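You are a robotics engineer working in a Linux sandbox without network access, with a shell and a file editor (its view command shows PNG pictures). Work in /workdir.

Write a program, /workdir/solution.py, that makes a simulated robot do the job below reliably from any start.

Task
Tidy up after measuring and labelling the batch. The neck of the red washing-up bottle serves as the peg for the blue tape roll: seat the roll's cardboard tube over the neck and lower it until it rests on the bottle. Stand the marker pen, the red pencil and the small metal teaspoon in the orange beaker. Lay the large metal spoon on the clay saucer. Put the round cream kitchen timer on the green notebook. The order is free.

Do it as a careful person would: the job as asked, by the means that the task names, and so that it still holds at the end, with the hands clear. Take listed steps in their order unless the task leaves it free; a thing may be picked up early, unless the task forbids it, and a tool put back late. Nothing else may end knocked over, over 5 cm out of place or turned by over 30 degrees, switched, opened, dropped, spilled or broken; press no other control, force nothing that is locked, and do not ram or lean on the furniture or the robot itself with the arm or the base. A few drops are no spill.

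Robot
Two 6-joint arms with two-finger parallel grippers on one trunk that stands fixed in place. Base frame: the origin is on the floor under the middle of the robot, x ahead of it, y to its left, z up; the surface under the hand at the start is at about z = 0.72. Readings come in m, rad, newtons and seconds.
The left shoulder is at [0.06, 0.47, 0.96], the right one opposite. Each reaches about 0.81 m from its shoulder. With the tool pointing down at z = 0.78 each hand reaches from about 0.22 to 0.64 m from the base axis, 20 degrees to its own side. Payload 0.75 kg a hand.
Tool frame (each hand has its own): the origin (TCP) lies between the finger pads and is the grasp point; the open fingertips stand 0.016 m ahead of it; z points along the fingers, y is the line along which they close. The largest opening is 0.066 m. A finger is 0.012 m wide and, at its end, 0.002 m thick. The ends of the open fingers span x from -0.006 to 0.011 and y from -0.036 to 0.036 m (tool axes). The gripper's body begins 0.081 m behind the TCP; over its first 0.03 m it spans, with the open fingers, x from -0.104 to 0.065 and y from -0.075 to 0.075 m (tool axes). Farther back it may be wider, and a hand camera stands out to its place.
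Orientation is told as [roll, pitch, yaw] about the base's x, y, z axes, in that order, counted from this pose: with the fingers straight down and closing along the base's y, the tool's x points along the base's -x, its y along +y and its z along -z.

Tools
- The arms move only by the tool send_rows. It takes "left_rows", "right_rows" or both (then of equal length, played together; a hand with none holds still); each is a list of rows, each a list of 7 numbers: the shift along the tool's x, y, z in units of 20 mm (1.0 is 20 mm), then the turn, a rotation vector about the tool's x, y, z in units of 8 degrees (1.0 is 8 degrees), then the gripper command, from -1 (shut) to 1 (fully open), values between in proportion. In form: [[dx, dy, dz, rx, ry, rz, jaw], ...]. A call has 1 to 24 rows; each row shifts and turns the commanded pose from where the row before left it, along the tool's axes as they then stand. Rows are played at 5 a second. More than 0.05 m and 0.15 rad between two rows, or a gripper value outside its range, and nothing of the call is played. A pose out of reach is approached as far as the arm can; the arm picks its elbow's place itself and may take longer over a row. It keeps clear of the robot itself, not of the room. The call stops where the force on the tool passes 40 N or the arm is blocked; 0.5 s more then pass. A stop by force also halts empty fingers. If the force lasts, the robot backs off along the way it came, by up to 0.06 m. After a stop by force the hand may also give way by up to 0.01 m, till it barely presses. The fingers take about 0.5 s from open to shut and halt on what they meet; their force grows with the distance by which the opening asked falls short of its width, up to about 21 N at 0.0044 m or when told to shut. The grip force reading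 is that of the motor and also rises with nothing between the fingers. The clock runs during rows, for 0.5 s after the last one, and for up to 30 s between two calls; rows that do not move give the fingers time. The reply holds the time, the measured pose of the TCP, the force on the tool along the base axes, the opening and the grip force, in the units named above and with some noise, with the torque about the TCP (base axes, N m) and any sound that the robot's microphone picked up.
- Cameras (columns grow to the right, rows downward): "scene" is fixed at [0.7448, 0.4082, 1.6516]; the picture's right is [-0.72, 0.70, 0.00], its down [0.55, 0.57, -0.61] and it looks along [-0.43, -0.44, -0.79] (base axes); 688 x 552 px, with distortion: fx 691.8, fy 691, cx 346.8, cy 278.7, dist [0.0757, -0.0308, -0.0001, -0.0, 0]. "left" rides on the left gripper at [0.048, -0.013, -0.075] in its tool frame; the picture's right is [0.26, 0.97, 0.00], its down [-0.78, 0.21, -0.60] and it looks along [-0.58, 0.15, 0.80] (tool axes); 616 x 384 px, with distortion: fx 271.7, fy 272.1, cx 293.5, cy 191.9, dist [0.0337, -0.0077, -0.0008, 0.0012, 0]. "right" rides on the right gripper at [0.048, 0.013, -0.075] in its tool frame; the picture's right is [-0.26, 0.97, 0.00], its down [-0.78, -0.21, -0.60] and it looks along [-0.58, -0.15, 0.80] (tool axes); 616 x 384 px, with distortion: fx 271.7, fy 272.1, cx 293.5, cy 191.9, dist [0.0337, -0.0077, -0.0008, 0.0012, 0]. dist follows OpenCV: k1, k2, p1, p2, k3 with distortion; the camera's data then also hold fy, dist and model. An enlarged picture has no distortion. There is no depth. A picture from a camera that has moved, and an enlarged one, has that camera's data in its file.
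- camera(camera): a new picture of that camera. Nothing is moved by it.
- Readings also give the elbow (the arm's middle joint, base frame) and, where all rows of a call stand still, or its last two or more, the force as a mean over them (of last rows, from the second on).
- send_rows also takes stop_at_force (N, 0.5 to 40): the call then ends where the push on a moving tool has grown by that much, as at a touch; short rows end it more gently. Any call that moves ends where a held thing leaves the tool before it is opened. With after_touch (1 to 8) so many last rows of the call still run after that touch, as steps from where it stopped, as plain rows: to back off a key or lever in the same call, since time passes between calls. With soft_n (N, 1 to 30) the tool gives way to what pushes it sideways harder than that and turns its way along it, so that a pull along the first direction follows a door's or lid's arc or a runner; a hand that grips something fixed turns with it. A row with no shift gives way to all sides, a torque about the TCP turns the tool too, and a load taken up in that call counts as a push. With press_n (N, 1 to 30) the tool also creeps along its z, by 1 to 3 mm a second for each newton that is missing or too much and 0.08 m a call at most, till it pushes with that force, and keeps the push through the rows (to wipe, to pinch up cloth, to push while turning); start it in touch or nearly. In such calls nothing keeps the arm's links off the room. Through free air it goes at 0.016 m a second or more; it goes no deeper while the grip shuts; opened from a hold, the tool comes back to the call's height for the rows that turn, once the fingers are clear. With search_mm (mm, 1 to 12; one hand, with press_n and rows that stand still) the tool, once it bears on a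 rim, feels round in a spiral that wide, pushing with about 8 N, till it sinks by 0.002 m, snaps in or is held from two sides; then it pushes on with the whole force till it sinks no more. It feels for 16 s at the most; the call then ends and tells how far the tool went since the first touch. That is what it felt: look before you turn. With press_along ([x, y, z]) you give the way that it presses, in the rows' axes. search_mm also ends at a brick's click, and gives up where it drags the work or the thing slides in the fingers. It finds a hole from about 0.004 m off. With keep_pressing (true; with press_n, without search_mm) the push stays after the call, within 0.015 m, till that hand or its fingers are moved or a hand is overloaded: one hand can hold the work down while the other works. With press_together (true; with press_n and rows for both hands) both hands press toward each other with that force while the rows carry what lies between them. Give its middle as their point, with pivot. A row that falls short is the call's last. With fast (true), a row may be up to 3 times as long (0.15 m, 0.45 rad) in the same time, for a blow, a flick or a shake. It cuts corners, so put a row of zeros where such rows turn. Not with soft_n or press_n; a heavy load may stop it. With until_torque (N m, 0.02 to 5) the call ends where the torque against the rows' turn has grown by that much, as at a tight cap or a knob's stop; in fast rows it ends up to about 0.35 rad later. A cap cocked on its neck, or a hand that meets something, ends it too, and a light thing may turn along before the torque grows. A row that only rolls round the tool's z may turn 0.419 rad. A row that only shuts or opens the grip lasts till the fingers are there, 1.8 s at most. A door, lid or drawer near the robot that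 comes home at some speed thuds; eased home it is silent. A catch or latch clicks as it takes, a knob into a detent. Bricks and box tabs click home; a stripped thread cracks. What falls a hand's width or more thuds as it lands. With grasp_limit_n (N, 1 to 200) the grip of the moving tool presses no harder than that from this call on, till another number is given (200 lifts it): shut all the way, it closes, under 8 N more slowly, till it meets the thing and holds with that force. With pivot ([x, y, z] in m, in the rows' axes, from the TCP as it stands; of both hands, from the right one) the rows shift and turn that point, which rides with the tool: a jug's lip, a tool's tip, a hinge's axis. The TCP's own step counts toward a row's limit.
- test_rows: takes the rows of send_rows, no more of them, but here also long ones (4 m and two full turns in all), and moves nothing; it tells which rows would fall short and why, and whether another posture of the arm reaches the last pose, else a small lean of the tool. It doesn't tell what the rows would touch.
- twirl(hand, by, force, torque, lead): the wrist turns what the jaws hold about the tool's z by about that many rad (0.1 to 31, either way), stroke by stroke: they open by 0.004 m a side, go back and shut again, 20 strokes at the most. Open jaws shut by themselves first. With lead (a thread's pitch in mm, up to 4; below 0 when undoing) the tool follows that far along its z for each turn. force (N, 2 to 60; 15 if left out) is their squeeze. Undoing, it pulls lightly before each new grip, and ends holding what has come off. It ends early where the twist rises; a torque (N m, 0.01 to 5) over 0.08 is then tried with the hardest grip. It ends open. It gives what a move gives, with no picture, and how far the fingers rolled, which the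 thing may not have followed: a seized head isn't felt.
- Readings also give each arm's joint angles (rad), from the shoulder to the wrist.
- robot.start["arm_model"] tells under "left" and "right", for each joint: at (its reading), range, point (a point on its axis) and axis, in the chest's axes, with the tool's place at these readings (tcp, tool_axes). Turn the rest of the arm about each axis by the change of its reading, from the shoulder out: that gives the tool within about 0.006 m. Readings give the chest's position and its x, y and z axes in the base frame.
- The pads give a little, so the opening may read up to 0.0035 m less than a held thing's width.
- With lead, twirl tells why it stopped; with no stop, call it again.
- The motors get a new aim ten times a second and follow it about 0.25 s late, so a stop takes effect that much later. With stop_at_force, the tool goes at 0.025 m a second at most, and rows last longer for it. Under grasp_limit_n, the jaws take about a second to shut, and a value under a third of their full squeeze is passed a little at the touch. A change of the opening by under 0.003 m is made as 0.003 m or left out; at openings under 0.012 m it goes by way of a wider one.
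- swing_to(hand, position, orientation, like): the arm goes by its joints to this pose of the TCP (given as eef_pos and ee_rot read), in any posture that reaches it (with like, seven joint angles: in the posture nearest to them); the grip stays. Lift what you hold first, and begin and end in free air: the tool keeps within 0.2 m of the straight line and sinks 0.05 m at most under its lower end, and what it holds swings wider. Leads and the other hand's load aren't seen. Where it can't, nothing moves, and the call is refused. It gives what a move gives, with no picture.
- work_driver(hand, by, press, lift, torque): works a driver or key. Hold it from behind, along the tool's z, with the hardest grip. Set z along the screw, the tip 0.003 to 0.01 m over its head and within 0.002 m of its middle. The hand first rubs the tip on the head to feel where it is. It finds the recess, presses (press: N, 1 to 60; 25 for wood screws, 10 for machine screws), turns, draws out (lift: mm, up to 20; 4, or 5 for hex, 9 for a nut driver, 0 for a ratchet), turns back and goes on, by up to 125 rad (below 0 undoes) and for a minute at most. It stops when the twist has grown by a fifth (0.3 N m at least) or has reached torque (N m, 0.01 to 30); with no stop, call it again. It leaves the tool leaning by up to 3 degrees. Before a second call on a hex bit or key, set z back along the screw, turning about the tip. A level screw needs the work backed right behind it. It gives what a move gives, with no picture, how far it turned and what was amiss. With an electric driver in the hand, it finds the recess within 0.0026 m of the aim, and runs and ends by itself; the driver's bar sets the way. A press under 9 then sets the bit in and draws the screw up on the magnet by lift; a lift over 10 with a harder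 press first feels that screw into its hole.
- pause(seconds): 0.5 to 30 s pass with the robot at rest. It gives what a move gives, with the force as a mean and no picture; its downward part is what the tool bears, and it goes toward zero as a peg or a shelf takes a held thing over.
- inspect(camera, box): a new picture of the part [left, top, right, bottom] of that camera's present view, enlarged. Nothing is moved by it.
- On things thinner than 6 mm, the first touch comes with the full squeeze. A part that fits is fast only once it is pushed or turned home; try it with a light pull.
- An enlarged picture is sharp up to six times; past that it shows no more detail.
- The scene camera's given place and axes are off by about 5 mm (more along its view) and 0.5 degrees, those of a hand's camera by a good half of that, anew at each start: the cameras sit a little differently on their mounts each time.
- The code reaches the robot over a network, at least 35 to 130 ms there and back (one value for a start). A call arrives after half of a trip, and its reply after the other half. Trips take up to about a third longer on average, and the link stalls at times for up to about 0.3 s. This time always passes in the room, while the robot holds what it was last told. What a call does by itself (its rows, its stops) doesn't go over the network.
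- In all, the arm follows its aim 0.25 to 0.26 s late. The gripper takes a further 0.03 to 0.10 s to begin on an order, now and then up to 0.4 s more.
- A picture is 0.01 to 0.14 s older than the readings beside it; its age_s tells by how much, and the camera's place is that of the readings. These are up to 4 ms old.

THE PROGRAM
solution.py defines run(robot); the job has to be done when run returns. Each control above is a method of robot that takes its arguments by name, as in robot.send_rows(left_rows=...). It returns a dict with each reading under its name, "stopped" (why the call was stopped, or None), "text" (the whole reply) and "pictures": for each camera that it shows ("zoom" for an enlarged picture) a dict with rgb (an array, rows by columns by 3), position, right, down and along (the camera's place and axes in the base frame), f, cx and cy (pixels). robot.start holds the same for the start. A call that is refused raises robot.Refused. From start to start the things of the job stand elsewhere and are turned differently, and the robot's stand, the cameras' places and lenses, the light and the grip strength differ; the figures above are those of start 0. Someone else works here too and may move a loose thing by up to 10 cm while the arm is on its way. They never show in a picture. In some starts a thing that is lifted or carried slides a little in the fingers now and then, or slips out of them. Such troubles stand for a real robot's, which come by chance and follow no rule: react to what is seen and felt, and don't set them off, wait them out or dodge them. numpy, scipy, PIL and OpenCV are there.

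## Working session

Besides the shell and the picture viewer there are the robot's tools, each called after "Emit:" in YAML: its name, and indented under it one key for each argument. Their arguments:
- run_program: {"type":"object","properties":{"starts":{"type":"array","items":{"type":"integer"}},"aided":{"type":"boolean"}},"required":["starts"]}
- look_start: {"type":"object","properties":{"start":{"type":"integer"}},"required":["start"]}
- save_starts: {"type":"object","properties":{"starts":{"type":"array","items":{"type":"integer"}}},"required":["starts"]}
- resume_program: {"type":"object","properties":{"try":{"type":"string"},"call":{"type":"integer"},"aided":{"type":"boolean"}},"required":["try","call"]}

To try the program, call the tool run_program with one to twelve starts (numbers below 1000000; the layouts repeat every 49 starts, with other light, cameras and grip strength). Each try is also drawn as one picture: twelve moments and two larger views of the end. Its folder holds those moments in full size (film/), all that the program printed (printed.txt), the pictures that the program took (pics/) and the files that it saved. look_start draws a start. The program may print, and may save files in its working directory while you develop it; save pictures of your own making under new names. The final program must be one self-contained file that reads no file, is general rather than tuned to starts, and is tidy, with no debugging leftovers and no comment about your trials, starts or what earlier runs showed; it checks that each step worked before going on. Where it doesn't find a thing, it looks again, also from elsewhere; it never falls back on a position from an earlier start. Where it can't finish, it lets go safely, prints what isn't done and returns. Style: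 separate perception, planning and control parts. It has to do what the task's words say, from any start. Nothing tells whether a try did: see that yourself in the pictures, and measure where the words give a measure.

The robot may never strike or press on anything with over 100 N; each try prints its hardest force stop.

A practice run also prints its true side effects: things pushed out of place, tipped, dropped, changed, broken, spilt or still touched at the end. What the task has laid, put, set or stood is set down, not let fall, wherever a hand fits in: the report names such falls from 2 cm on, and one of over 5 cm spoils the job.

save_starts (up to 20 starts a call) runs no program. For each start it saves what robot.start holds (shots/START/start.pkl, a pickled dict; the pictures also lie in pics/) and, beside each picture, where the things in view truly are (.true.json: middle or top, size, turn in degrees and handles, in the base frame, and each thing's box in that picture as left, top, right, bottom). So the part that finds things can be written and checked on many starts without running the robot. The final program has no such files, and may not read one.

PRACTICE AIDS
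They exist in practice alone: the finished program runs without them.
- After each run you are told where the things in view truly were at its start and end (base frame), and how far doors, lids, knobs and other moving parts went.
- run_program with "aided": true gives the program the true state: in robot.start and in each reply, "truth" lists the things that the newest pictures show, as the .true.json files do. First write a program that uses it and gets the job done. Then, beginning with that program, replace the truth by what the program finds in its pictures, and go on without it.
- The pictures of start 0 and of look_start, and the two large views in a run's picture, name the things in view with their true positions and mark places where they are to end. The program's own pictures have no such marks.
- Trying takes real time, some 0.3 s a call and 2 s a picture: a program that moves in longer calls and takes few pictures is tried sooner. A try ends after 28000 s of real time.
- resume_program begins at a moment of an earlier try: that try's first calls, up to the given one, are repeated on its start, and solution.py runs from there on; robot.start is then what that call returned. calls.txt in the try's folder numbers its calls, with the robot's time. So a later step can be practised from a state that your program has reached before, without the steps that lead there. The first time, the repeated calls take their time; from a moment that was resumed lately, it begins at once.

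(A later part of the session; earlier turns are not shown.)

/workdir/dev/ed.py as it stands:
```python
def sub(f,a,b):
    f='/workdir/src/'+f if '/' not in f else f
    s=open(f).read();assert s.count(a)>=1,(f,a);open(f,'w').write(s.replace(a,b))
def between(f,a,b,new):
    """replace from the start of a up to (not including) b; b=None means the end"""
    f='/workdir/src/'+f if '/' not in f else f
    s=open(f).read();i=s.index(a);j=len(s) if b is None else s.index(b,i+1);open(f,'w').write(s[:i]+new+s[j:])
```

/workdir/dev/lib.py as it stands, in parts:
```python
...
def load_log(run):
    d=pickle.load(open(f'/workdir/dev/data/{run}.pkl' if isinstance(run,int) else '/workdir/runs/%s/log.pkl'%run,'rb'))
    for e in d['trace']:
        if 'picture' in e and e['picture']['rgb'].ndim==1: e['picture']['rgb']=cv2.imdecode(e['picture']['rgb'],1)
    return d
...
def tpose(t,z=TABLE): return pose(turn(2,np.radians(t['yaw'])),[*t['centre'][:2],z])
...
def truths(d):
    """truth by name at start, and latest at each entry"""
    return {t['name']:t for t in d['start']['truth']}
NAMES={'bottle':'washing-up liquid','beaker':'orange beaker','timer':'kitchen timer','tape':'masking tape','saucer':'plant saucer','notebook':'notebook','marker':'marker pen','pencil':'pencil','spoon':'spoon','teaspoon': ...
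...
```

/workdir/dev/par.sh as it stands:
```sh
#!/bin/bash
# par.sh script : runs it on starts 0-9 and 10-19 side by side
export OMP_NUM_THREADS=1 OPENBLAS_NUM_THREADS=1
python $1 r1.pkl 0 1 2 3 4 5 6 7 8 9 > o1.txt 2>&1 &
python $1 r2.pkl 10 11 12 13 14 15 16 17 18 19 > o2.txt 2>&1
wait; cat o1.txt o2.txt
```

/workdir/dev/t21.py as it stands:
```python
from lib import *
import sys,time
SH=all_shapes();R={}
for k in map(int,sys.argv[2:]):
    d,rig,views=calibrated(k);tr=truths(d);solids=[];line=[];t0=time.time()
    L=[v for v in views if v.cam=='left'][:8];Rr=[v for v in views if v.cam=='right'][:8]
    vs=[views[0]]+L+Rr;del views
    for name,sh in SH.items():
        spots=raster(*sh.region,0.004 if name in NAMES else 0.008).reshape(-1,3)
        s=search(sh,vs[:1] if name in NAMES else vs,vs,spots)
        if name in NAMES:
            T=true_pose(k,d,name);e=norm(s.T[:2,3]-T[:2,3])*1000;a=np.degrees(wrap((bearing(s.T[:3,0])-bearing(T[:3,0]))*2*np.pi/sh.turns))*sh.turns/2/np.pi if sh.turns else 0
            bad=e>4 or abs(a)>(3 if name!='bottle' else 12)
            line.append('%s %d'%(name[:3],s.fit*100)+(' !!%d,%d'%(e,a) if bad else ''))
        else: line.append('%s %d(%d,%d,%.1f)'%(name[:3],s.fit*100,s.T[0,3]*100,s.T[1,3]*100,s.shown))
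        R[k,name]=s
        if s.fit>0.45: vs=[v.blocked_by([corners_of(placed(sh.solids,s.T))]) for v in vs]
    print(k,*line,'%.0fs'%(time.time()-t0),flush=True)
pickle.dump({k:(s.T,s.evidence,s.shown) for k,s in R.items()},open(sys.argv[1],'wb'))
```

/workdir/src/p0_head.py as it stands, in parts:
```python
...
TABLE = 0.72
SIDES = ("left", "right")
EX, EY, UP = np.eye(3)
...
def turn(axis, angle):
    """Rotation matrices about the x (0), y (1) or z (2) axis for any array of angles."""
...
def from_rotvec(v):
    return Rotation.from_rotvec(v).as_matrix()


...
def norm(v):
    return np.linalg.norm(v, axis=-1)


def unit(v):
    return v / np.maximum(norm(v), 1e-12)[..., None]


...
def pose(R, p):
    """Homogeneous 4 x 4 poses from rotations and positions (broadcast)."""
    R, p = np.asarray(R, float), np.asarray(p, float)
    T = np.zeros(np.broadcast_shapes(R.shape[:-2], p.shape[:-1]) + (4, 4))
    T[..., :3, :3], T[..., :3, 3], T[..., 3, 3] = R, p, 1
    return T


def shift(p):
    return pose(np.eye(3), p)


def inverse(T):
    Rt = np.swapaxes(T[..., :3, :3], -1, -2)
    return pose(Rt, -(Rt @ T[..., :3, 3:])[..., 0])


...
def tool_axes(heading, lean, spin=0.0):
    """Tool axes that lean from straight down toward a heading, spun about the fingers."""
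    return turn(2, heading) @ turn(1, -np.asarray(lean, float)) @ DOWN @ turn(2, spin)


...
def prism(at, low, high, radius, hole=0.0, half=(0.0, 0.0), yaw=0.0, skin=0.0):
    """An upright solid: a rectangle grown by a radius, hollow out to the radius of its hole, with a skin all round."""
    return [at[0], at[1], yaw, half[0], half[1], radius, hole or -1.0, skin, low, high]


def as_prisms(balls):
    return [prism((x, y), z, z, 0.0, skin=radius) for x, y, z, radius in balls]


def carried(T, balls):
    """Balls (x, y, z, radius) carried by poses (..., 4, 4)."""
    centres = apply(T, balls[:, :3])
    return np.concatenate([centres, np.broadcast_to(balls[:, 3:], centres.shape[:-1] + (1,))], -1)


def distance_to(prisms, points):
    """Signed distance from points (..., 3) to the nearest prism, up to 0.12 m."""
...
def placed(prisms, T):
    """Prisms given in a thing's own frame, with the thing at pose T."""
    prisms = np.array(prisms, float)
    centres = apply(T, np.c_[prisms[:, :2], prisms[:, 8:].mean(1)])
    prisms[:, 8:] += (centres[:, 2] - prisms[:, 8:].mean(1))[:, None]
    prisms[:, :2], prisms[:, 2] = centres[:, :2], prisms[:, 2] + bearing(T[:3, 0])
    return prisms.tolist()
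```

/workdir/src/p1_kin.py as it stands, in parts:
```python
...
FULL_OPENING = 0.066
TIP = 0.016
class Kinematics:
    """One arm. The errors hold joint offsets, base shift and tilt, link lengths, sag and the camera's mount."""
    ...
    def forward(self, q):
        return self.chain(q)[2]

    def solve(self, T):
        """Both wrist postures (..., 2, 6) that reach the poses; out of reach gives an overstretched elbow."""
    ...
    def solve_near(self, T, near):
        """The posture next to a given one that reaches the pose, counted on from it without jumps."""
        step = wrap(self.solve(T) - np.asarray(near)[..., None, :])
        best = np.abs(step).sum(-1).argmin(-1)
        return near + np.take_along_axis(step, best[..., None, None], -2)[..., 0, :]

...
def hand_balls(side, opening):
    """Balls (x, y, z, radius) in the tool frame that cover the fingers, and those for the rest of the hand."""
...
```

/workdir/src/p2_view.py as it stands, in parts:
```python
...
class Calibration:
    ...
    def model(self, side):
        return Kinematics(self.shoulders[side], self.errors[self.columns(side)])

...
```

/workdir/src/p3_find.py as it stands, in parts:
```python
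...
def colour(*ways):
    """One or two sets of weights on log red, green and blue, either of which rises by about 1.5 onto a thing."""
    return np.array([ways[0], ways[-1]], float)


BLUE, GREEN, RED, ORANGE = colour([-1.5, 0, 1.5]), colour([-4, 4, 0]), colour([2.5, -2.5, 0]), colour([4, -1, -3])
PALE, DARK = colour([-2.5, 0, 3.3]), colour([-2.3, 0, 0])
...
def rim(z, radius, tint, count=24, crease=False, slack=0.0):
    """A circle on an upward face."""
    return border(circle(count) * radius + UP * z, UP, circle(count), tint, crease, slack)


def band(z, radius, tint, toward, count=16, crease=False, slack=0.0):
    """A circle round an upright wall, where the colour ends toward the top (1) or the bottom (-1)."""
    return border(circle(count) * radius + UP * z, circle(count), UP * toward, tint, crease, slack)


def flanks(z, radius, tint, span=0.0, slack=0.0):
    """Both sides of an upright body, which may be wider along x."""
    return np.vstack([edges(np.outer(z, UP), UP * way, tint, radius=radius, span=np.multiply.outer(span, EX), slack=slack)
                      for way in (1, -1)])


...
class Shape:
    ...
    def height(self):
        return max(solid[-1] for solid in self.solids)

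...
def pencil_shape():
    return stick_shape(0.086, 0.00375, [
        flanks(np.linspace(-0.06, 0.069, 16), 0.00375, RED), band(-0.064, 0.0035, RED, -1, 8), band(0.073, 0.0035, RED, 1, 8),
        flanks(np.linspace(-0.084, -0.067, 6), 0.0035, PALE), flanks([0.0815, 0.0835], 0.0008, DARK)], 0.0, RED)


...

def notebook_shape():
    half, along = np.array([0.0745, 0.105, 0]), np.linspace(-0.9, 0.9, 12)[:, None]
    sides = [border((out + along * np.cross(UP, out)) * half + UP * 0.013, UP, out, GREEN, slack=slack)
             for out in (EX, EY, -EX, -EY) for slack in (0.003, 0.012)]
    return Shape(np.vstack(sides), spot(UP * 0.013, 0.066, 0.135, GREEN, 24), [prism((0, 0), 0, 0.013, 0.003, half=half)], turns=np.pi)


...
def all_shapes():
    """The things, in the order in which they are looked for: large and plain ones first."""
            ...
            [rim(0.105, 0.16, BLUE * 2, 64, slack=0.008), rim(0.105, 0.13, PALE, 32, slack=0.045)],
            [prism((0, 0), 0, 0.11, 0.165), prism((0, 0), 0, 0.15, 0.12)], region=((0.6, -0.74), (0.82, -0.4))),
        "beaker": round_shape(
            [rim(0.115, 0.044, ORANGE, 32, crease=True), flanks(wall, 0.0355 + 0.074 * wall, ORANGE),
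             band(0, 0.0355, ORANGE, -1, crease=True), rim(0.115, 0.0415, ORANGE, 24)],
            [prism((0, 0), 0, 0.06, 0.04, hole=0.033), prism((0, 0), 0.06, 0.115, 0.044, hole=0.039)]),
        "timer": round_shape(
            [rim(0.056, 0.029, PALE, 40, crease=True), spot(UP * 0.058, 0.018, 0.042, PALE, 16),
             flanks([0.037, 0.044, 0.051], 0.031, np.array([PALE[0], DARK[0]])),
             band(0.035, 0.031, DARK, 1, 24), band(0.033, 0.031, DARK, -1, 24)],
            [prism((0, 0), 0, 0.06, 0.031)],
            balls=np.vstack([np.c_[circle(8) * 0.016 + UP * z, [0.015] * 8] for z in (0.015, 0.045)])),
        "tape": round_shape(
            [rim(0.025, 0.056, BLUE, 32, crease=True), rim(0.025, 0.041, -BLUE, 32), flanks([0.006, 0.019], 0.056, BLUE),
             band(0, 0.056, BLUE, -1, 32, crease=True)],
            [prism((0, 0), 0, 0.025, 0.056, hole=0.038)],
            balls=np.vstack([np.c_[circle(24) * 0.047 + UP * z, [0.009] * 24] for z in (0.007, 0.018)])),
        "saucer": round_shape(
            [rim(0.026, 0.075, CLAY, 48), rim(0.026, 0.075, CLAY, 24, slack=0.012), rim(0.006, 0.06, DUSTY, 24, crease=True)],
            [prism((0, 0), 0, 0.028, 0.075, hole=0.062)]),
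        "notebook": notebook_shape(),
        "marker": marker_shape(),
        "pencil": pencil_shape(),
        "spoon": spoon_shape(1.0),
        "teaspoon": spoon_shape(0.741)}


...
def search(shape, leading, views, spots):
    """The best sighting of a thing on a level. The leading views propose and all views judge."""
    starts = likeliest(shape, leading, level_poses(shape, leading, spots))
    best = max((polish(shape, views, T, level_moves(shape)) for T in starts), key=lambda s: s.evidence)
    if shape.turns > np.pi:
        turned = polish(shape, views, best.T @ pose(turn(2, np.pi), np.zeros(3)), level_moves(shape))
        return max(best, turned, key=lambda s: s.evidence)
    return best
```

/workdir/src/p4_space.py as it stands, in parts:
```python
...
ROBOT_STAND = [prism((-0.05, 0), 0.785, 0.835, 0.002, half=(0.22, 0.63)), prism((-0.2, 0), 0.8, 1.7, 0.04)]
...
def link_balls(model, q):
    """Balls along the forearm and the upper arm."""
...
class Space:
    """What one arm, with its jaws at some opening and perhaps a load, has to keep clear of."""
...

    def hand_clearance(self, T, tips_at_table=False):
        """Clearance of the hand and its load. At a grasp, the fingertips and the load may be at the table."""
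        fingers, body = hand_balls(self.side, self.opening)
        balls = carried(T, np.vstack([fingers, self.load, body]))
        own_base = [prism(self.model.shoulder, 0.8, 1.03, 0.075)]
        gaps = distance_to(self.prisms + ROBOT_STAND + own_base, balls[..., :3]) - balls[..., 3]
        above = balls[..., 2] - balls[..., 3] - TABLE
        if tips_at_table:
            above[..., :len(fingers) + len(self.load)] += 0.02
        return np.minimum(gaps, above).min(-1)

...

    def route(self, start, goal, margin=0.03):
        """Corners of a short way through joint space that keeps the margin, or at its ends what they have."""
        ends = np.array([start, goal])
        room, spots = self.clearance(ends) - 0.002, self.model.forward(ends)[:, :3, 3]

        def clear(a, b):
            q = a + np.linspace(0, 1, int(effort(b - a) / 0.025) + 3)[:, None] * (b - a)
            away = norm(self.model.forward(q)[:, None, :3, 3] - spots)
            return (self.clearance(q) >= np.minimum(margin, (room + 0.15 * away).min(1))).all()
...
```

View /workdir/dev/m.png

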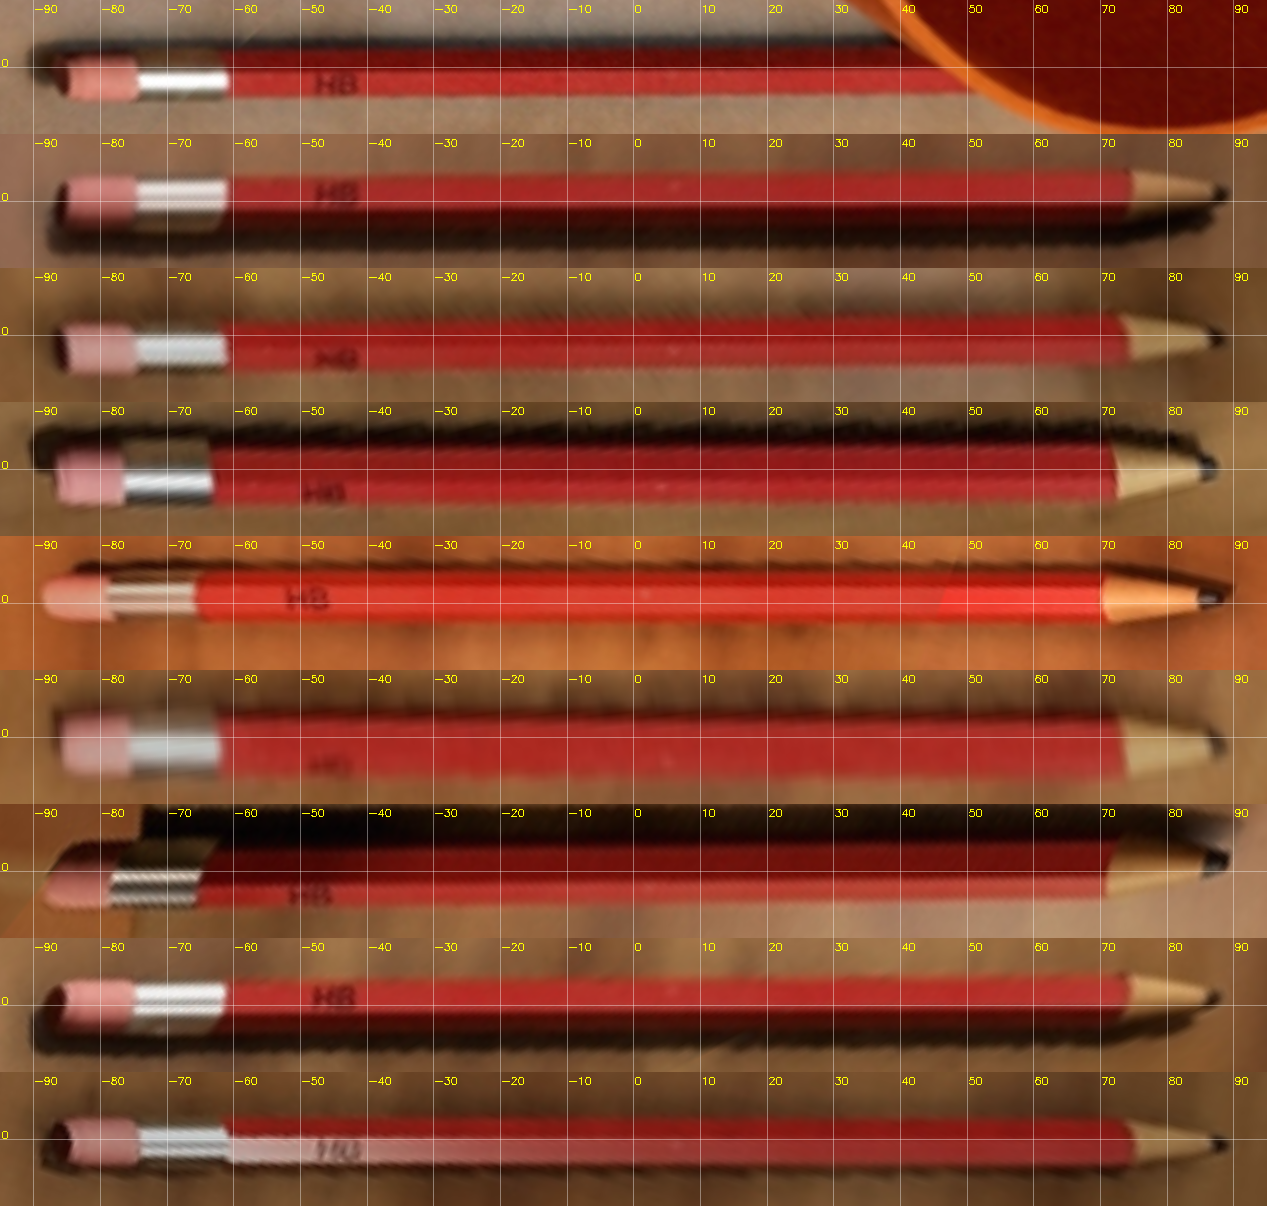

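```bash
cd /workdir/dev; python - <<'E'
from ed import *
sub('p3_find.py',"band(-0.064, 0.0035, RED, -1, 8), band(0.073, 0.0035, RED, 1, 8),","band(-0.063, 0.0035, RED, -1, 8), band(0.0725, 0.0035, RED, 1, 8),")
sub('p3_find.py',"flanks(np.linspace(-0.084, -0.067, 6), 0.0035, PALE), flanks([0.0815, 0.0835], 0.0008, DARK)], 0.0, RED)","flanks(np.linspace(-0.084, -0.079, 3), 0.0035, colour(PALE[0], RED[0])), band(-0.077, 0.0035, RED, 1, 8)], 0.005, RED)")
sub('p3_find.py',"np.array([PALE[0], DARK[0]])","colour(PALE[0], DARK[0])")
sub('p3_find.py',"best.T @ pose(turn(2, np.pi), np.zeros(3))","best.T @ pose(turn(2, np.pi), 2 * shape.hub * EX)")
between('p4_space.py','    def hand_clearance','    def route','''    def gap(self, balls):
        own_base = [prism(self.model.shoulder, 0.8, 1.03, 0.075)]
        return (distance_to(self.prisms + ROBOT_STAND + own_base, balls[..., :3]) - balls[..., 3]).min(-1, initial=0.12)

    def clearance(self, q, at_table=False):
        """The least gap of the arm, the hand and its load. At a grasp, the fingertips and the load may be at the table."""
        fingers, body = hand_balls(self.side, self.opening)
        balls = carried(self.model.forward(q), np.vstack([fingers, self.load, body]))
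        above = balls[..., 2] - balls[..., 3] - TABLE
        above[..., :len(fingers) + len(self.load)] += 0.03 * at_table
        links = link_balls(self.model, q)
        link_gap = (distance_to(self.prisms + ROBOT_STAND, links[..., :3]) - links[..., 3]).min(-1)
        return np.minimum(np.minimum(self.gap(balls), link_gap), above.min(-1))

''')
E
cat > ../src/p5_plan.py <<'E'


# ======================================================================================
# Planning: how to take each thing and how to set it down
# ======================================================================================

HOPELESS = 10.0
BEAKER_FLOOR, BEAKER_RIM = 0.004, 0.115


def shortfall(value, wish, least):
    """A cost that is 0 down to the wished value, 1 at the least value and hopeless below that."""
    lack = np.maximum(wish - value, 0) / (wish - least)
    return np.minimum(lack, 1) ** 2 + (lack > 1) * (HOPELESS + 2 * lack)


def spread(gene, low, high):
    return low + gene * (high - low)


def half_turn(gene):
    return np.pi * (gene > 0.5)


def level_vector(length, angle):
    return np.stack(np.broadcast_arrays(length * np.cos(angle), length * np.sin(angle), 0.0), -1)


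def tilted(toward):
    """Rotations that tilt the vertical toward level vectors, by the angles that their lengths give."""
    return from_rotvec(np.cross(UP, toward).reshape(-1, 3)).reshape(toward.shape + (3,))


def pinch(axes, at, height, opening):
    """Tool poses with a point of a thing along x midway between the fingers, and their lowest corner at a height."""
    z = height + 0.0055 * np.abs(axes[:, 2, 0]) + (opening / 2 + 0.002) * np.abs(axes[:, 2, 1])
    tips = np.c_[at[:, 0], (at[:, 2] - z) * axes[:, 2, 1] / axes[:, 1, 1], z]
    return pose(axes, tips - axes @ [0.0025, 0, TIP])


@dataclass(eq=False)
class Chore:
    """A thing and the host where it belongs. Genes from 0 to 1 shape the grasp and the setting down.
    grasps(genes) gives tool poses in the thing's frame and their cost. settings(genes, hold), for the thing's poses
    in the tool frame, gives its way (n, k, 4, 4) in the host's frame and the cost of that."""

    thing: str
    host: str
    opening: float      # of the jaws before the grasp
    widths: tuple       # the readings of the jaws that a good grasp gives
    loosened: float     # of the jaws when they let go
    dive = 0.0          # how far past the planned grasp the fingers are sent, so that they meet the table

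    def approach(self, tool):
        """The offset from which the hand comes to the grasp."""
        return UP * 0.06 + 0 * tool[..., :3, 2]

    def retreat(self, tool, thing):
        """Offsets (n, 2, 3) by which the hand leaves what it has set down."""
        return self.approach(tool)[:, None] * np.array([[0.5], [1.1]])


@dataclass(eq=False)
class StandStick(Chore):
    """Taken near one end, raised upright and put into the beaker with its foot on the floor."""

    half_length: float
    radius: float       # where it is taken
    foot_radius: float
    insets: tuple       # how far from its end it may be taken
    roll: float
    either_way: bool
    dive: float

    def grasps(self, g):
        lean, roll = spread(g[:, 0], -0.25, 0.87), spread(g[:, 1], -self.roll, self.roll)
        end = half_turn(g[:, 3]) * self.either_way
        axes = turn(0, roll) @ tool_axes(end, lean, half_turn(g[:, 4]))
        at = np.outer((spread(g[:, 2], *self.insets) - self.half_length) * np.cos(end), EX) + UP * self.radius
        cost = (roll / self.roll) ** 2 + 0.6 * (lean / 0.87) ** 2 + 0.5 * (g[:, 2] - 0.5) ** 2
        return pinch(axes, at, 0.0 if self.dive else 0.002, self.opening), cost

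    def settings(self, g, hold):
        tool = inverse(hold)
        down = np.outer(-np.sign(tool[:, 0, 3]), EX)
        ahead = unit(tool[:, :3, 2] * [0, 1, 1])
        upright = np.stack([ahead, np.cross(ahead, down), -down], 1)
        foot = level_vector(g[:, 1] * (0.03 - self.foot_radius), 2 * np.pi * g[:, 2])
        crossing = level_vector(g[:, 3] * (0.035 - self.radius), 2 * np.pi * g[:, 4])
        tilt = (crossing - foot) / BEAKER_RIM
        entry = level_vector(g[:, 5] * 0.02, 2 * np.pi * g[:, 6]) + UP * (BEAKER_RIM + 0.025)
        early = np.linspace(1, 0, 6)[:, None]
        feet = early * entry[:, None] + (1 - early) * (foot + UP * (BEAKER_FLOOR + 0.005))[:, None]
        axes = tilted(tilt[:, None] - early * EX * 0.45 * g[:, 7, None, None]) @ upright[:, None]
        ways = pose(axes, feet) @ shift(-down * self.half_length - UP * self.radius)[:, None]
        cost = 0.5 * np.maximum(1 - norm(tilt) / 0.25, 0) ** 2 + 0.3 * g[:, 5] ** 2 + 0.3 * g[:, 7] ** 2
        return pose(turn(2, 2 * np.pi * g[:, 0]), np.zeros(3))[:, None] @ ways, cost


class LaySpoon(Chore):
    """Taken at its neck and laid with the bowl on the saucer's floor and the handle on the rim."""

    def grasps(self, g):
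        lean, roll = spread(g[:, 0], -0.75, 0.75), spread(g[:, 1], -0.55, 0.55)
        at = np.outer(spread(g[:, 2], 0.0, 0.018), EX) + UP * 0.0145
        axes = turn(0, roll) @ tool_axes(0.0, lean, half_turn(g[:, 3]))
        return pinch(axes, at, 0.003, self.opening), 1.5 * (roll / 0.55) ** 2 + 0.6 * (lean / 0.75) ** 2 + 0.5 * (g[:, 2] - 0.6) ** 2

    def settings(self, g, hold):
        resting = pose(turn(1, 0.15), [0.022, 0, 0.007]) @ shift(-0.065 * EX)
        return pose(turn(2, 2 * np.pi * g[:, :1]), np.outer([0.06, 0.03, 0], UP)) @ resting, np.zeros(len(g))


class HangTape(Chore):
    """Taken by its wall and lowered over the bottle's neck onto the shoulder."""

    SEAT = 0.132

    def grasps(self, g):
        lean = spread(g[:, 1], -0.95, 0.95)
        axes = tool_axes(0.0, lean, half_turn(g[:, 2]))
        tips = np.outer(0.004 * np.sin(lean), EX) + [0, 0.047, 0.018] + axes[:, :, 2] * 0.011
        around = pose(turn(2, 2 * np.pi * g[:, 0]), np.zeros(3))
        return around @ pose(axes, tips - axes @ [0.0025, 0, TIP]), 0.8 * (lean / 0.95) ** 2

    def settings(self, g, hold):
        fingers = inverse(hold)[:, :3, 2] * [1, 1, 0]
        tilt = -fingers[:, None] * 0.5 * g[:, 1, None, None] * np.array([1, 1, 0.5, 0, 0])[:, None]
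        heights = np.array([0.25, 0.21, 0.18, 0.155, self.SEAT]) + 0.04 * norm(tilt)
        ways = pose(turn(2, 2 * np.pi * g[:, :1]) @ tilted(tilt), heights[..., None] * UP)
        return ways, g[:, 1] ** 2

    def retreat(self, tool, thing):
        outward = unit((tool[:, :3, 3] - thing[:, :3, 3]) * [1, 1, 0])
        return np.stack([UP * 0.03 + 0.003 * outward, UP * 0.045 + 0.03 * outward], 1)


class PutTimer(Chore):
    """Taken by its body, under the dial, and set on the middle of the notebook."""

    def grasps(self, g):
        axes = tool_axes(2 * np.pi * g[:, 0], spread(g[:, 1], 0.55, 0.9), half_turn(g[:, 2]))
        tips = UP * 0.019 + axes[:, :, 2] * 0.007
        return pose(axes, tips - axes @ [0.0025, 0, TIP]), 0.8 * (g[:, 1] - 0.65) ** 2

    def settings(self, g, hold):
        aside = level_vector(0.025 * g[:, 1], 2 * np.pi * g[:, 2])
        return pose(turn(2, 2 * np.pi * g[:, :1]), aside[:, None] + np.outer([0.063, 0.038, 0.013], UP)), g[:, 1] ** 2

    def approach(self, tool):
        return -0.06 * tool[..., :3, 2]


def all_chores():
    return [
        PutTimer("timer", "notebook", FULL_OPENING, (0.054, 0.0635), FULL_OPENING),
        HangTape("tape", "bottle", 0.036, (0.012, 0.024), 0.028),
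        LaySpoon("spoon", "saucer", 0.024, (0.0012, 0.012), 0.022),
        StandStick("teaspoon", "beaker", 0.024, (0.0012, 0.012), 0.02, 0.07, 0.002, 0.012, (0.01, 0.028), 0.1, False, 0.003),
        StandStick("marker", "beaker", 0.034, (0.013, 0.023), 0.03, 0.0675, 0.009, 0.009, (0.008, 0.024), 0.35, True, 0.0),
        StandStick("pencil", "beaker", 0.024, (0.003, 0.011), 0.02, 0.086, 0.00375, 0.004, (0.018, 0.055), 0.16, True, 0.003)]


@dataclass
class Plan:
    side: str
    genes: np.ndarray
    cost: float
    hold: np.ndarray        # the thing's pose in the tool frame
    taking: np.ndarray      # postures: hovering, halfway, grasping, lifted
    setting: np.ndarray     # postures from the entry to the release, and two of the retreat


class Planner:
    """Breeds grasps and settings of one chore for one arm, for the world as it is known now."""

    GRASP_GENES, GENES = 5, 13

    def __init__(self, world, chore, arm):
        self.chore, self.side, self.model = chore, arm.side, arm.model
        self.thing, self.host = world.poses[chore.thing], world.poses[chore.host]
        self.load = world.shapes[chore.thing].balls
        self.around = world.obstacles(arm.side, without=[chore.thing])
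        self.beside_host = world.obstacles(arm.side, without=[chore.thing, chore.host])

    def stroke(self, T):
        """The easier of the two postures for each series of tool poses (n, k, 4, 4), and its strain."""
        q = self.model.solve_near(T[:, None], self.model.solve(T[:, T.shape[1] // 2])[:, :, None])
        others = np.delete(np.minimum(q - self.model.LOW, self.model.HIGH - q), 2, -1).min((-1, -2))
        strain = (shortfall(others, 0.25, 0.05) + 2 * shortfall(q[..., 2].min(-1), 1.05, 0.5)
                  + shortfall(-q[..., 2].max(-1), -2.35, -2.75) + 0.05 * np.abs(q[..., 3]).max(-1) ** 2
                  + shortfall(-np.abs(np.diff(q[..., 3])).max(-1), -0.15, -0.6))
        best = strain.argmin(1)
        return q[np.arange(len(q)), best], strain.min(1)

    def rate(self, genes, hold=None):
        """Cost, hold and postures for each set of genes. With a hold given, the thing is in the hand already."""
        chore, count = self.chore, len(genes)
        if hold is None:
            grasps, cost = chore.grasps(genes)
            holds, tool = inverse(grasps), self.thing @ grasps
            back = chore.approach(tool)
            taking, strain = self.stroke(shift(np.stack([back, back / 2, 0 * back, UP * 0.05 + 0 * back], 1)) @ tool[:, None])
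            cost = cost + strain
        else:
            holds, cost, taking = np.broadcast_to(hold, (count, 4, 4)), np.zeros(count), np.zeros((count, 0, 6))
        ways, awkward = chore.settings(genes[:, self.GRASP_GENES:], holds)
        ways = self.host @ ways
        tools = ways @ inverse(holds)[:, None]
        leaving = shift(chore.retreat(tools[:, -1], ways[:, -1])) @ tools[:, -1:]
        setting, strain = self.stroke(np.concatenate([tools, leaving], 1))
        cost = cost + awkward + strain

        chosen = np.argsort(np.maximum(cost, HOPELESS), kind="stable")[:300]
        crowding = np.full(count, 1e3)
        hand = Space(self.side, self.model, self.around, chore.loosened)
        load = carried(ways[chosen], self.load)
        gaps = [hand.clearance(setting[chosen]).min(1), hand.gap(load[:, :-1]).min(1) + 0.003,
                replace(hand, prisms=self.beside_host).gap(load[:, -1]) + 0.003]
        if hold is None:
            gaps.append(replace(hand, opening=chore.opening).clearance(taking[chosen], at_table=True).min(1))
        crowding[chosen] = sum(1.5 * shortfall(gap, 0.016, 0.002) for gap in gaps)
        return cost + crowding, holds, taking, setting

    def best(self, seed=0, hold=None, parent=None):
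        """The best plan found. The plan of a parent's genes is kept unless another is clearly better."""
        chance = np.random.default_rng(seed)
        genes = chance.random((3000, self.GENES))
        if parent is not None:
            genes[0] = parent
            rating = self.rate(genes[:1], hold)
            if rating[0][0] < HOPELESS:
                return Plan(self.side, parent, *(part[0] for part in rating))
        for size in np.geomspace(0.2, 0.02, 12):
            order = np.argsort(self.rate(genes, hold)[0])
            elders = genes[order[:30]]
            young = elders[chance.integers(30, size=270)]
            mates = elders[chance.integers(30, size=270)]
            young = np.where(chance.random(young.shape) < 0.15, mates, young)
            young = young + chance.normal(0, size, young.shape) * (chance.random(young.shape) < 0.4)
            young = np.where(chance.random(young.shape) < 0.03, chance.random(young.shape), young)
            genes = np.vstack([elders, np.where(chance.random(young.shape) < 0.5, young % 1, np.clip(young, 0, 1))])
        rating = self.rate(genes, hold)
        best = rating[0].argmin()
        return Plan(self.side, genes[best], *(part[best] for part in rating))
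E
cat > t27.py <<'E'
from lib import *
import sys,time
SH=all_shapes();R={**pickle.load(open('r1.pkl','rb')),**pickle.load(open('r2.pkl','rb'))} if 0 else pickle.load(open('found.pkl','rb'))
class W:
    shapes=SH
    def obstacles(s,side,without=()):
        P=[prism((0.95,0),TABLE,0.95,0.01,half=(0.2,1.0))]
        for n,T in s.poses.items():
            if n in without: continue
            P+=placed(SH[n].solids,T) if T[2,2]>0.98 else as_prisms(carried(T,SH[n].balls))
        return P
class A:
    def __init__(s,side): s.side=side;s.model=Kinematics([0.06,0.47 if side=='left' else -0.47,0.96])
for k in map(int,sys.argv[2:]):
    tr=truths(load_log(k));w=W();w.poses={n:tpose(tr[NAMES[n]]) if n in NAMES else R[k,n][0] for n in SH};out=[];t0=time.time()
    for c in all_chores():
        ps=[Planner(w,c,A(s)).best() for s in SIDES];p=min(ps,key=lambda p:p.cost)
        out.append('%s %4.1f/%4.1f'%(c.thing[:3],min(ps[0].cost,99),min(ps[1].cost,99))+('!' if p.cost>5 else ' '))
        w.poses[c.thing]=A(p.side).model.forward(p.setting[-3])@p.hold
    print('%2d'%k,*out,'%.0fs'%(time.time()-t0),flush=True)
E
./par.sh t21.py | sed 's/bot.*mar/mar/' | grep '!!'; python -c "
import pickle;pickle.dump({**pickle.load(open('r1.pkl','rb')),**pickle.load(open('r2.pkl','rb'))},open('found.pkl','wb'))"; ./par.sh t27.py
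```

```text
3 mar 75 pen 73 spo 67 tea 38 !!547,8 10s
5 mar 79 pen 65 spo 54 !!4,0 tea 79 9s
12 mar 73 pen 71 spo 65 !!4,0 tea 48 !!517,133 9s
17 mar 81 pen 76 spo 56 !!236,-78 tea 39 !!260,-89 10s
 0 tim 99.0/ 0.2  tap 22.5/21.6! spo  0.0/48.6  tea 92.3/ 0.1  mar  4.5/ 2.4  pen  4.0/ 0.5  9s
 1 tim 97.6/ 0.2  tap 21.4/68.5! spo  0.3/87.6  tea 45.9/ 0.2  mar  1.3/ 1.5  pen  0.8/ 0.5  8s
 2 tim 65.5/ 0.2  tap 21.4/23.4! spo  0.8/99.0  tea 47.9/ 2.0  mar  0.4/ 0.3  pen  0.2/ 0.3  9s
 3 tim 99.0/ 0.2  tap 21.4/24.1! spo  0.2/49.0  tea 74.5/ 0.1  mar  5.1/ 1.5  pen  1.9/ 0.4  8s
 4 tim 99.0/ 0.2  tap 21.5/48.0! spo  0.2/74.7  tea 75.4/ 0.5  mar  2.1/ 1.3  pen 45.3/ 0.3  8s
 5 tim 99.0/ 0.2  tap 21.5/50.5! spo  0.1/99.0  tea  0.1/ 0.1  mar  1.1/ 1.1  pen  0.5/ 0.8  8s
 6 tim 99.0/ 0.2  tap 21.4/48.3! spo  0.4/49.3  tea 87.0/ 0.1  mar  2.0/ 1.3  pen  0.3/ 0.5  8s
 7 tim 99.0/ 0.2  tap 21.5/47.7! spo  0.1/72.6  tea 89.1/ 1.4  mar  1.2/ 1.5  pen 47.0/ 0.5  8s
 8 tim 99.0/ 0.2  tap 21.4/61.2! spo  0.0/87.1  tea 56.3/ 1.7  mar  1.4/ 2.1  pen  0.5/ 0.4  8s
 9 tim 99.0/ 0.2  tap 21.4/71.8! spo  0.0/99.0  tea 48.6/ 0.9  mar  0.6/15.4  pen 17.8/ 1.2  8s
10 tim 99.0/ 0.2  tap 21.4/47.6! spo  0.3/49.3  tea 77.9/ 0.2  mar  2.9/ 1.5  pen 47.4/ 0.6  9s
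11 tim 99.0/ 0.2  tap 21.4/63.3! spo  0.3/81.6  tea 47.7/ 0.1  mar  1.9/ 1.4  pen  1.0/ 0.6  9s
12 tim 93.7/ 0.2  tap 21.4/64.9! spo  0.3/99.0  tea  0.7/ 0.5  mar  2.9/ 1.8  pen  0.8/ 1.2  8s
13 tim 99.0/ 0.3  tap 21.4/21.9! spo  0.3/51.5  tea 77.6/ 1.6  mar  2.0/ 0.3  pen 15.9/ 0.2  9s
14 tim 99.0/ 0.2  tap 21.4/22.5! spo  0.0/86.4  tea 14.6/ 0.1  mar  3.7/ 1.3  pen  3.1/ 0.6  9s
15 tim 99.0/ 0.3  tap 21.7/23.7! spo  0.5/49.4  tea 90.1/ 2.1  mar  3.4/ 1.3  pen 86.9/ 0.4  9s
16 tim 99.0/ 0.2  tap 21.4/54.1! spo  0.0/89.3  tea 77.0/ 0.1  mar  2.2/ 1.5  pen  1.8/ 0.6  9s
17 tim 72.3/ 0.2  tap 21.4/60.9! spo  0.0/92.6  tea 24.9/24.6! mar  0.9/16.9  pen  0.8/ 3.0  9s
18 tim 99.0/ 0.2  tap 21.4/21.5! spo  0.4/51.6  tea 98.7/ 0.2  mar 61.1/ 1.2  pen 99.0/ 0.7  9s
19 tim 99.0/ 0.2  tap 21.5/21.8! spo  0.4/76.9  tea 99.0/ 2.6  mar 41.7/ 1.3  pen 74.8/ 0.6  9s
```

```bash
cd /workdir/dev; cat > t28.py <<'E'
exec(open('t27.py').read().split('for k in map')[0])
k=int(sys.argv[1]);name=sys.argv[2]
tr=truths(load_log(k));w=W();w.poses={n:tpose(tr[NAMES[n]]) if n in NAMES else R[k,n][0] for n in SH}
for c in all_chores():
    ps=[Planner(w,c,A(s)).best() for s in SIDES];p=min(ps,key=lambda p:p.cost)
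    if c.thing==name:
        for p in ps:
            P=Planner(w,c,A(p.side));hand=Space(p.side,P.model,P.around,c.loosened)
            print(p.side,p.cost,p.genes);print(p.taking);print(p.setting)
            print('take',replace(hand,opening=c.opening).clearance(p.taking,True)*1000,'set',hand.clearance(p.setting)*1000,'load',hand.gap(carried(P.model.forward(p.setting)@p.hold,P.load))*1000)
        break
    w.poses[c.thing]=A(p.side).model.forward(p.setting[-3])@p.hold
E
python t28.py 2 tape | head -16; python t28.py 17 teaspoon
```

```text
left 21.39702802819875 [0.655 0.022 0.812 0.736 0.958 0.401 0.065 0.515 0.592 0.281 0.367 0.268 0.981]
[[-0.923  0.452  2.303  0.202 -0.526 -0.096]
 [-0.923  0.559  2.285  0.176 -0.613 -0.065]
 [-0.923  0.667  2.255  0.159 -0.691 -0.044]
 [-0.923  0.487  2.298  0.192 -0.556 -0.085]]
[[-0.849  0.661  1.068  0.567  0.591 -0.72 ]
 [-0.849  0.696  1.141  0.67   0.502 -0.841]
 [-0.847  0.736  1.167  0.728  0.46  -0.911]
 [-0.846  0.775  1.177  0.773  0.43  -0.965]
 [-0.846  0.811  1.192  0.857  0.396 -1.057]
 [-0.851  0.769  1.163  0.749  0.448 -0.942]
 [-0.897  0.793  1.066  0.704  0.532 -0.906]]
take [36.329 34.058 18.563 34.342] set [40.597 14.435  5.065  1.734 -1.075  4.229 31.125] load [39.926 22.902 15.137  5.208  0.027  6.599 -7.859]
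right 23.444813311293682 [0.912 0.042 0.56  0.808 0.939 0.272 0.32  0.928 0.512 0.    0.248 0.067 0.998]
[[ 1.177  0.862  1.344 -1.246  0.482  1.633]
 [ 1.177  0.929  1.328 -1.341  0.468  1.739]
left 24.854742171998552 [0.199 0.11  0.002 0.362 0.553 0.253 0.666 0.517 0.915 0.944 0.204 0.659 0.221]
[[-1.279  1.015  0.796 -0.049  1.263  1.859]
 [-1.279  1.061  0.808 -0.05   1.205  1.862]
 [-1.279  1.115  0.803 -0.051  1.156  1.865]
 [-1.279  1.029  0.802 -0.049  1.243  1.86 ]]
[[-0.731  0.811  1.058 -1.408 -0.354  1.396]
 [-0.729  0.847  1.068 -1.34  -0.356  1.316]
 [-0.728  0.888  1.07  -1.282 -0.359  1.248]
 [-0.726  0.932  1.064 -1.234 -0.362  1.191]
 [-0.725  0.981  1.05  -1.198 -0.365  1.146]
 [-0.723  1.033  1.028 -1.172 -0.365  1.112]
 [-0.723  0.974  1.038 -1.295 -0.349  1.244]
 [-0.723  0.911  1.033 -1.482 -0.337  1.442]]
take [27.521 20.55  -9.45  25.058] set [77.238 63.127 52.123 43.566 24.343  9.705 28.579 50.371] load [38.563 22.893 18.934 16.079 11.47   5.591 10.416 16.416]
right 24.603830303521345 [0.556 0.507 0.    0.502 0.082 0.417 0.124 0.436 0.747 0.489 0.194 0.968 0.054]
[[ 1.339  0.43   1.985 -0.569  0.713  1.755]
 [ 1.339  0.507  1.988 -0.626  0.646  1.828]
 [ 1.339  0.59   1.981 -0.691  0.587  1.907]
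 [ 1.339  0.455  1.987 -0.587  0.69   1.779]]
[[ 0.777  0.828  1.089  0.609 -0.233  2.559]
 [ 0.778  0.865  1.107  0.509 -0.276  2.663]
 [ 0.779  0.906  1.116  0.442 -0.317  2.733]
 [ 0.78   0.952  1.117  0.396 -0.355  2.784]
 [ 0.78   1.002  1.109  0.362 -0.39   2.821]
 [ 0.781  1.056  1.092  0.338 -0.421  2.848]
 [ 0.781  0.991  1.114  0.374 -0.38   2.809]
 [ 0.781  0.919  1.124  0.44  -0.323  2.739]]
take [  1.474 -18.    -18.     -3.494] set [78.    78.    78.    65.382 39.548 14.063 43.614 78.   ] load [39.225 24.898 19.8   15.91  11.746  8.372 11.103 16.257]
```

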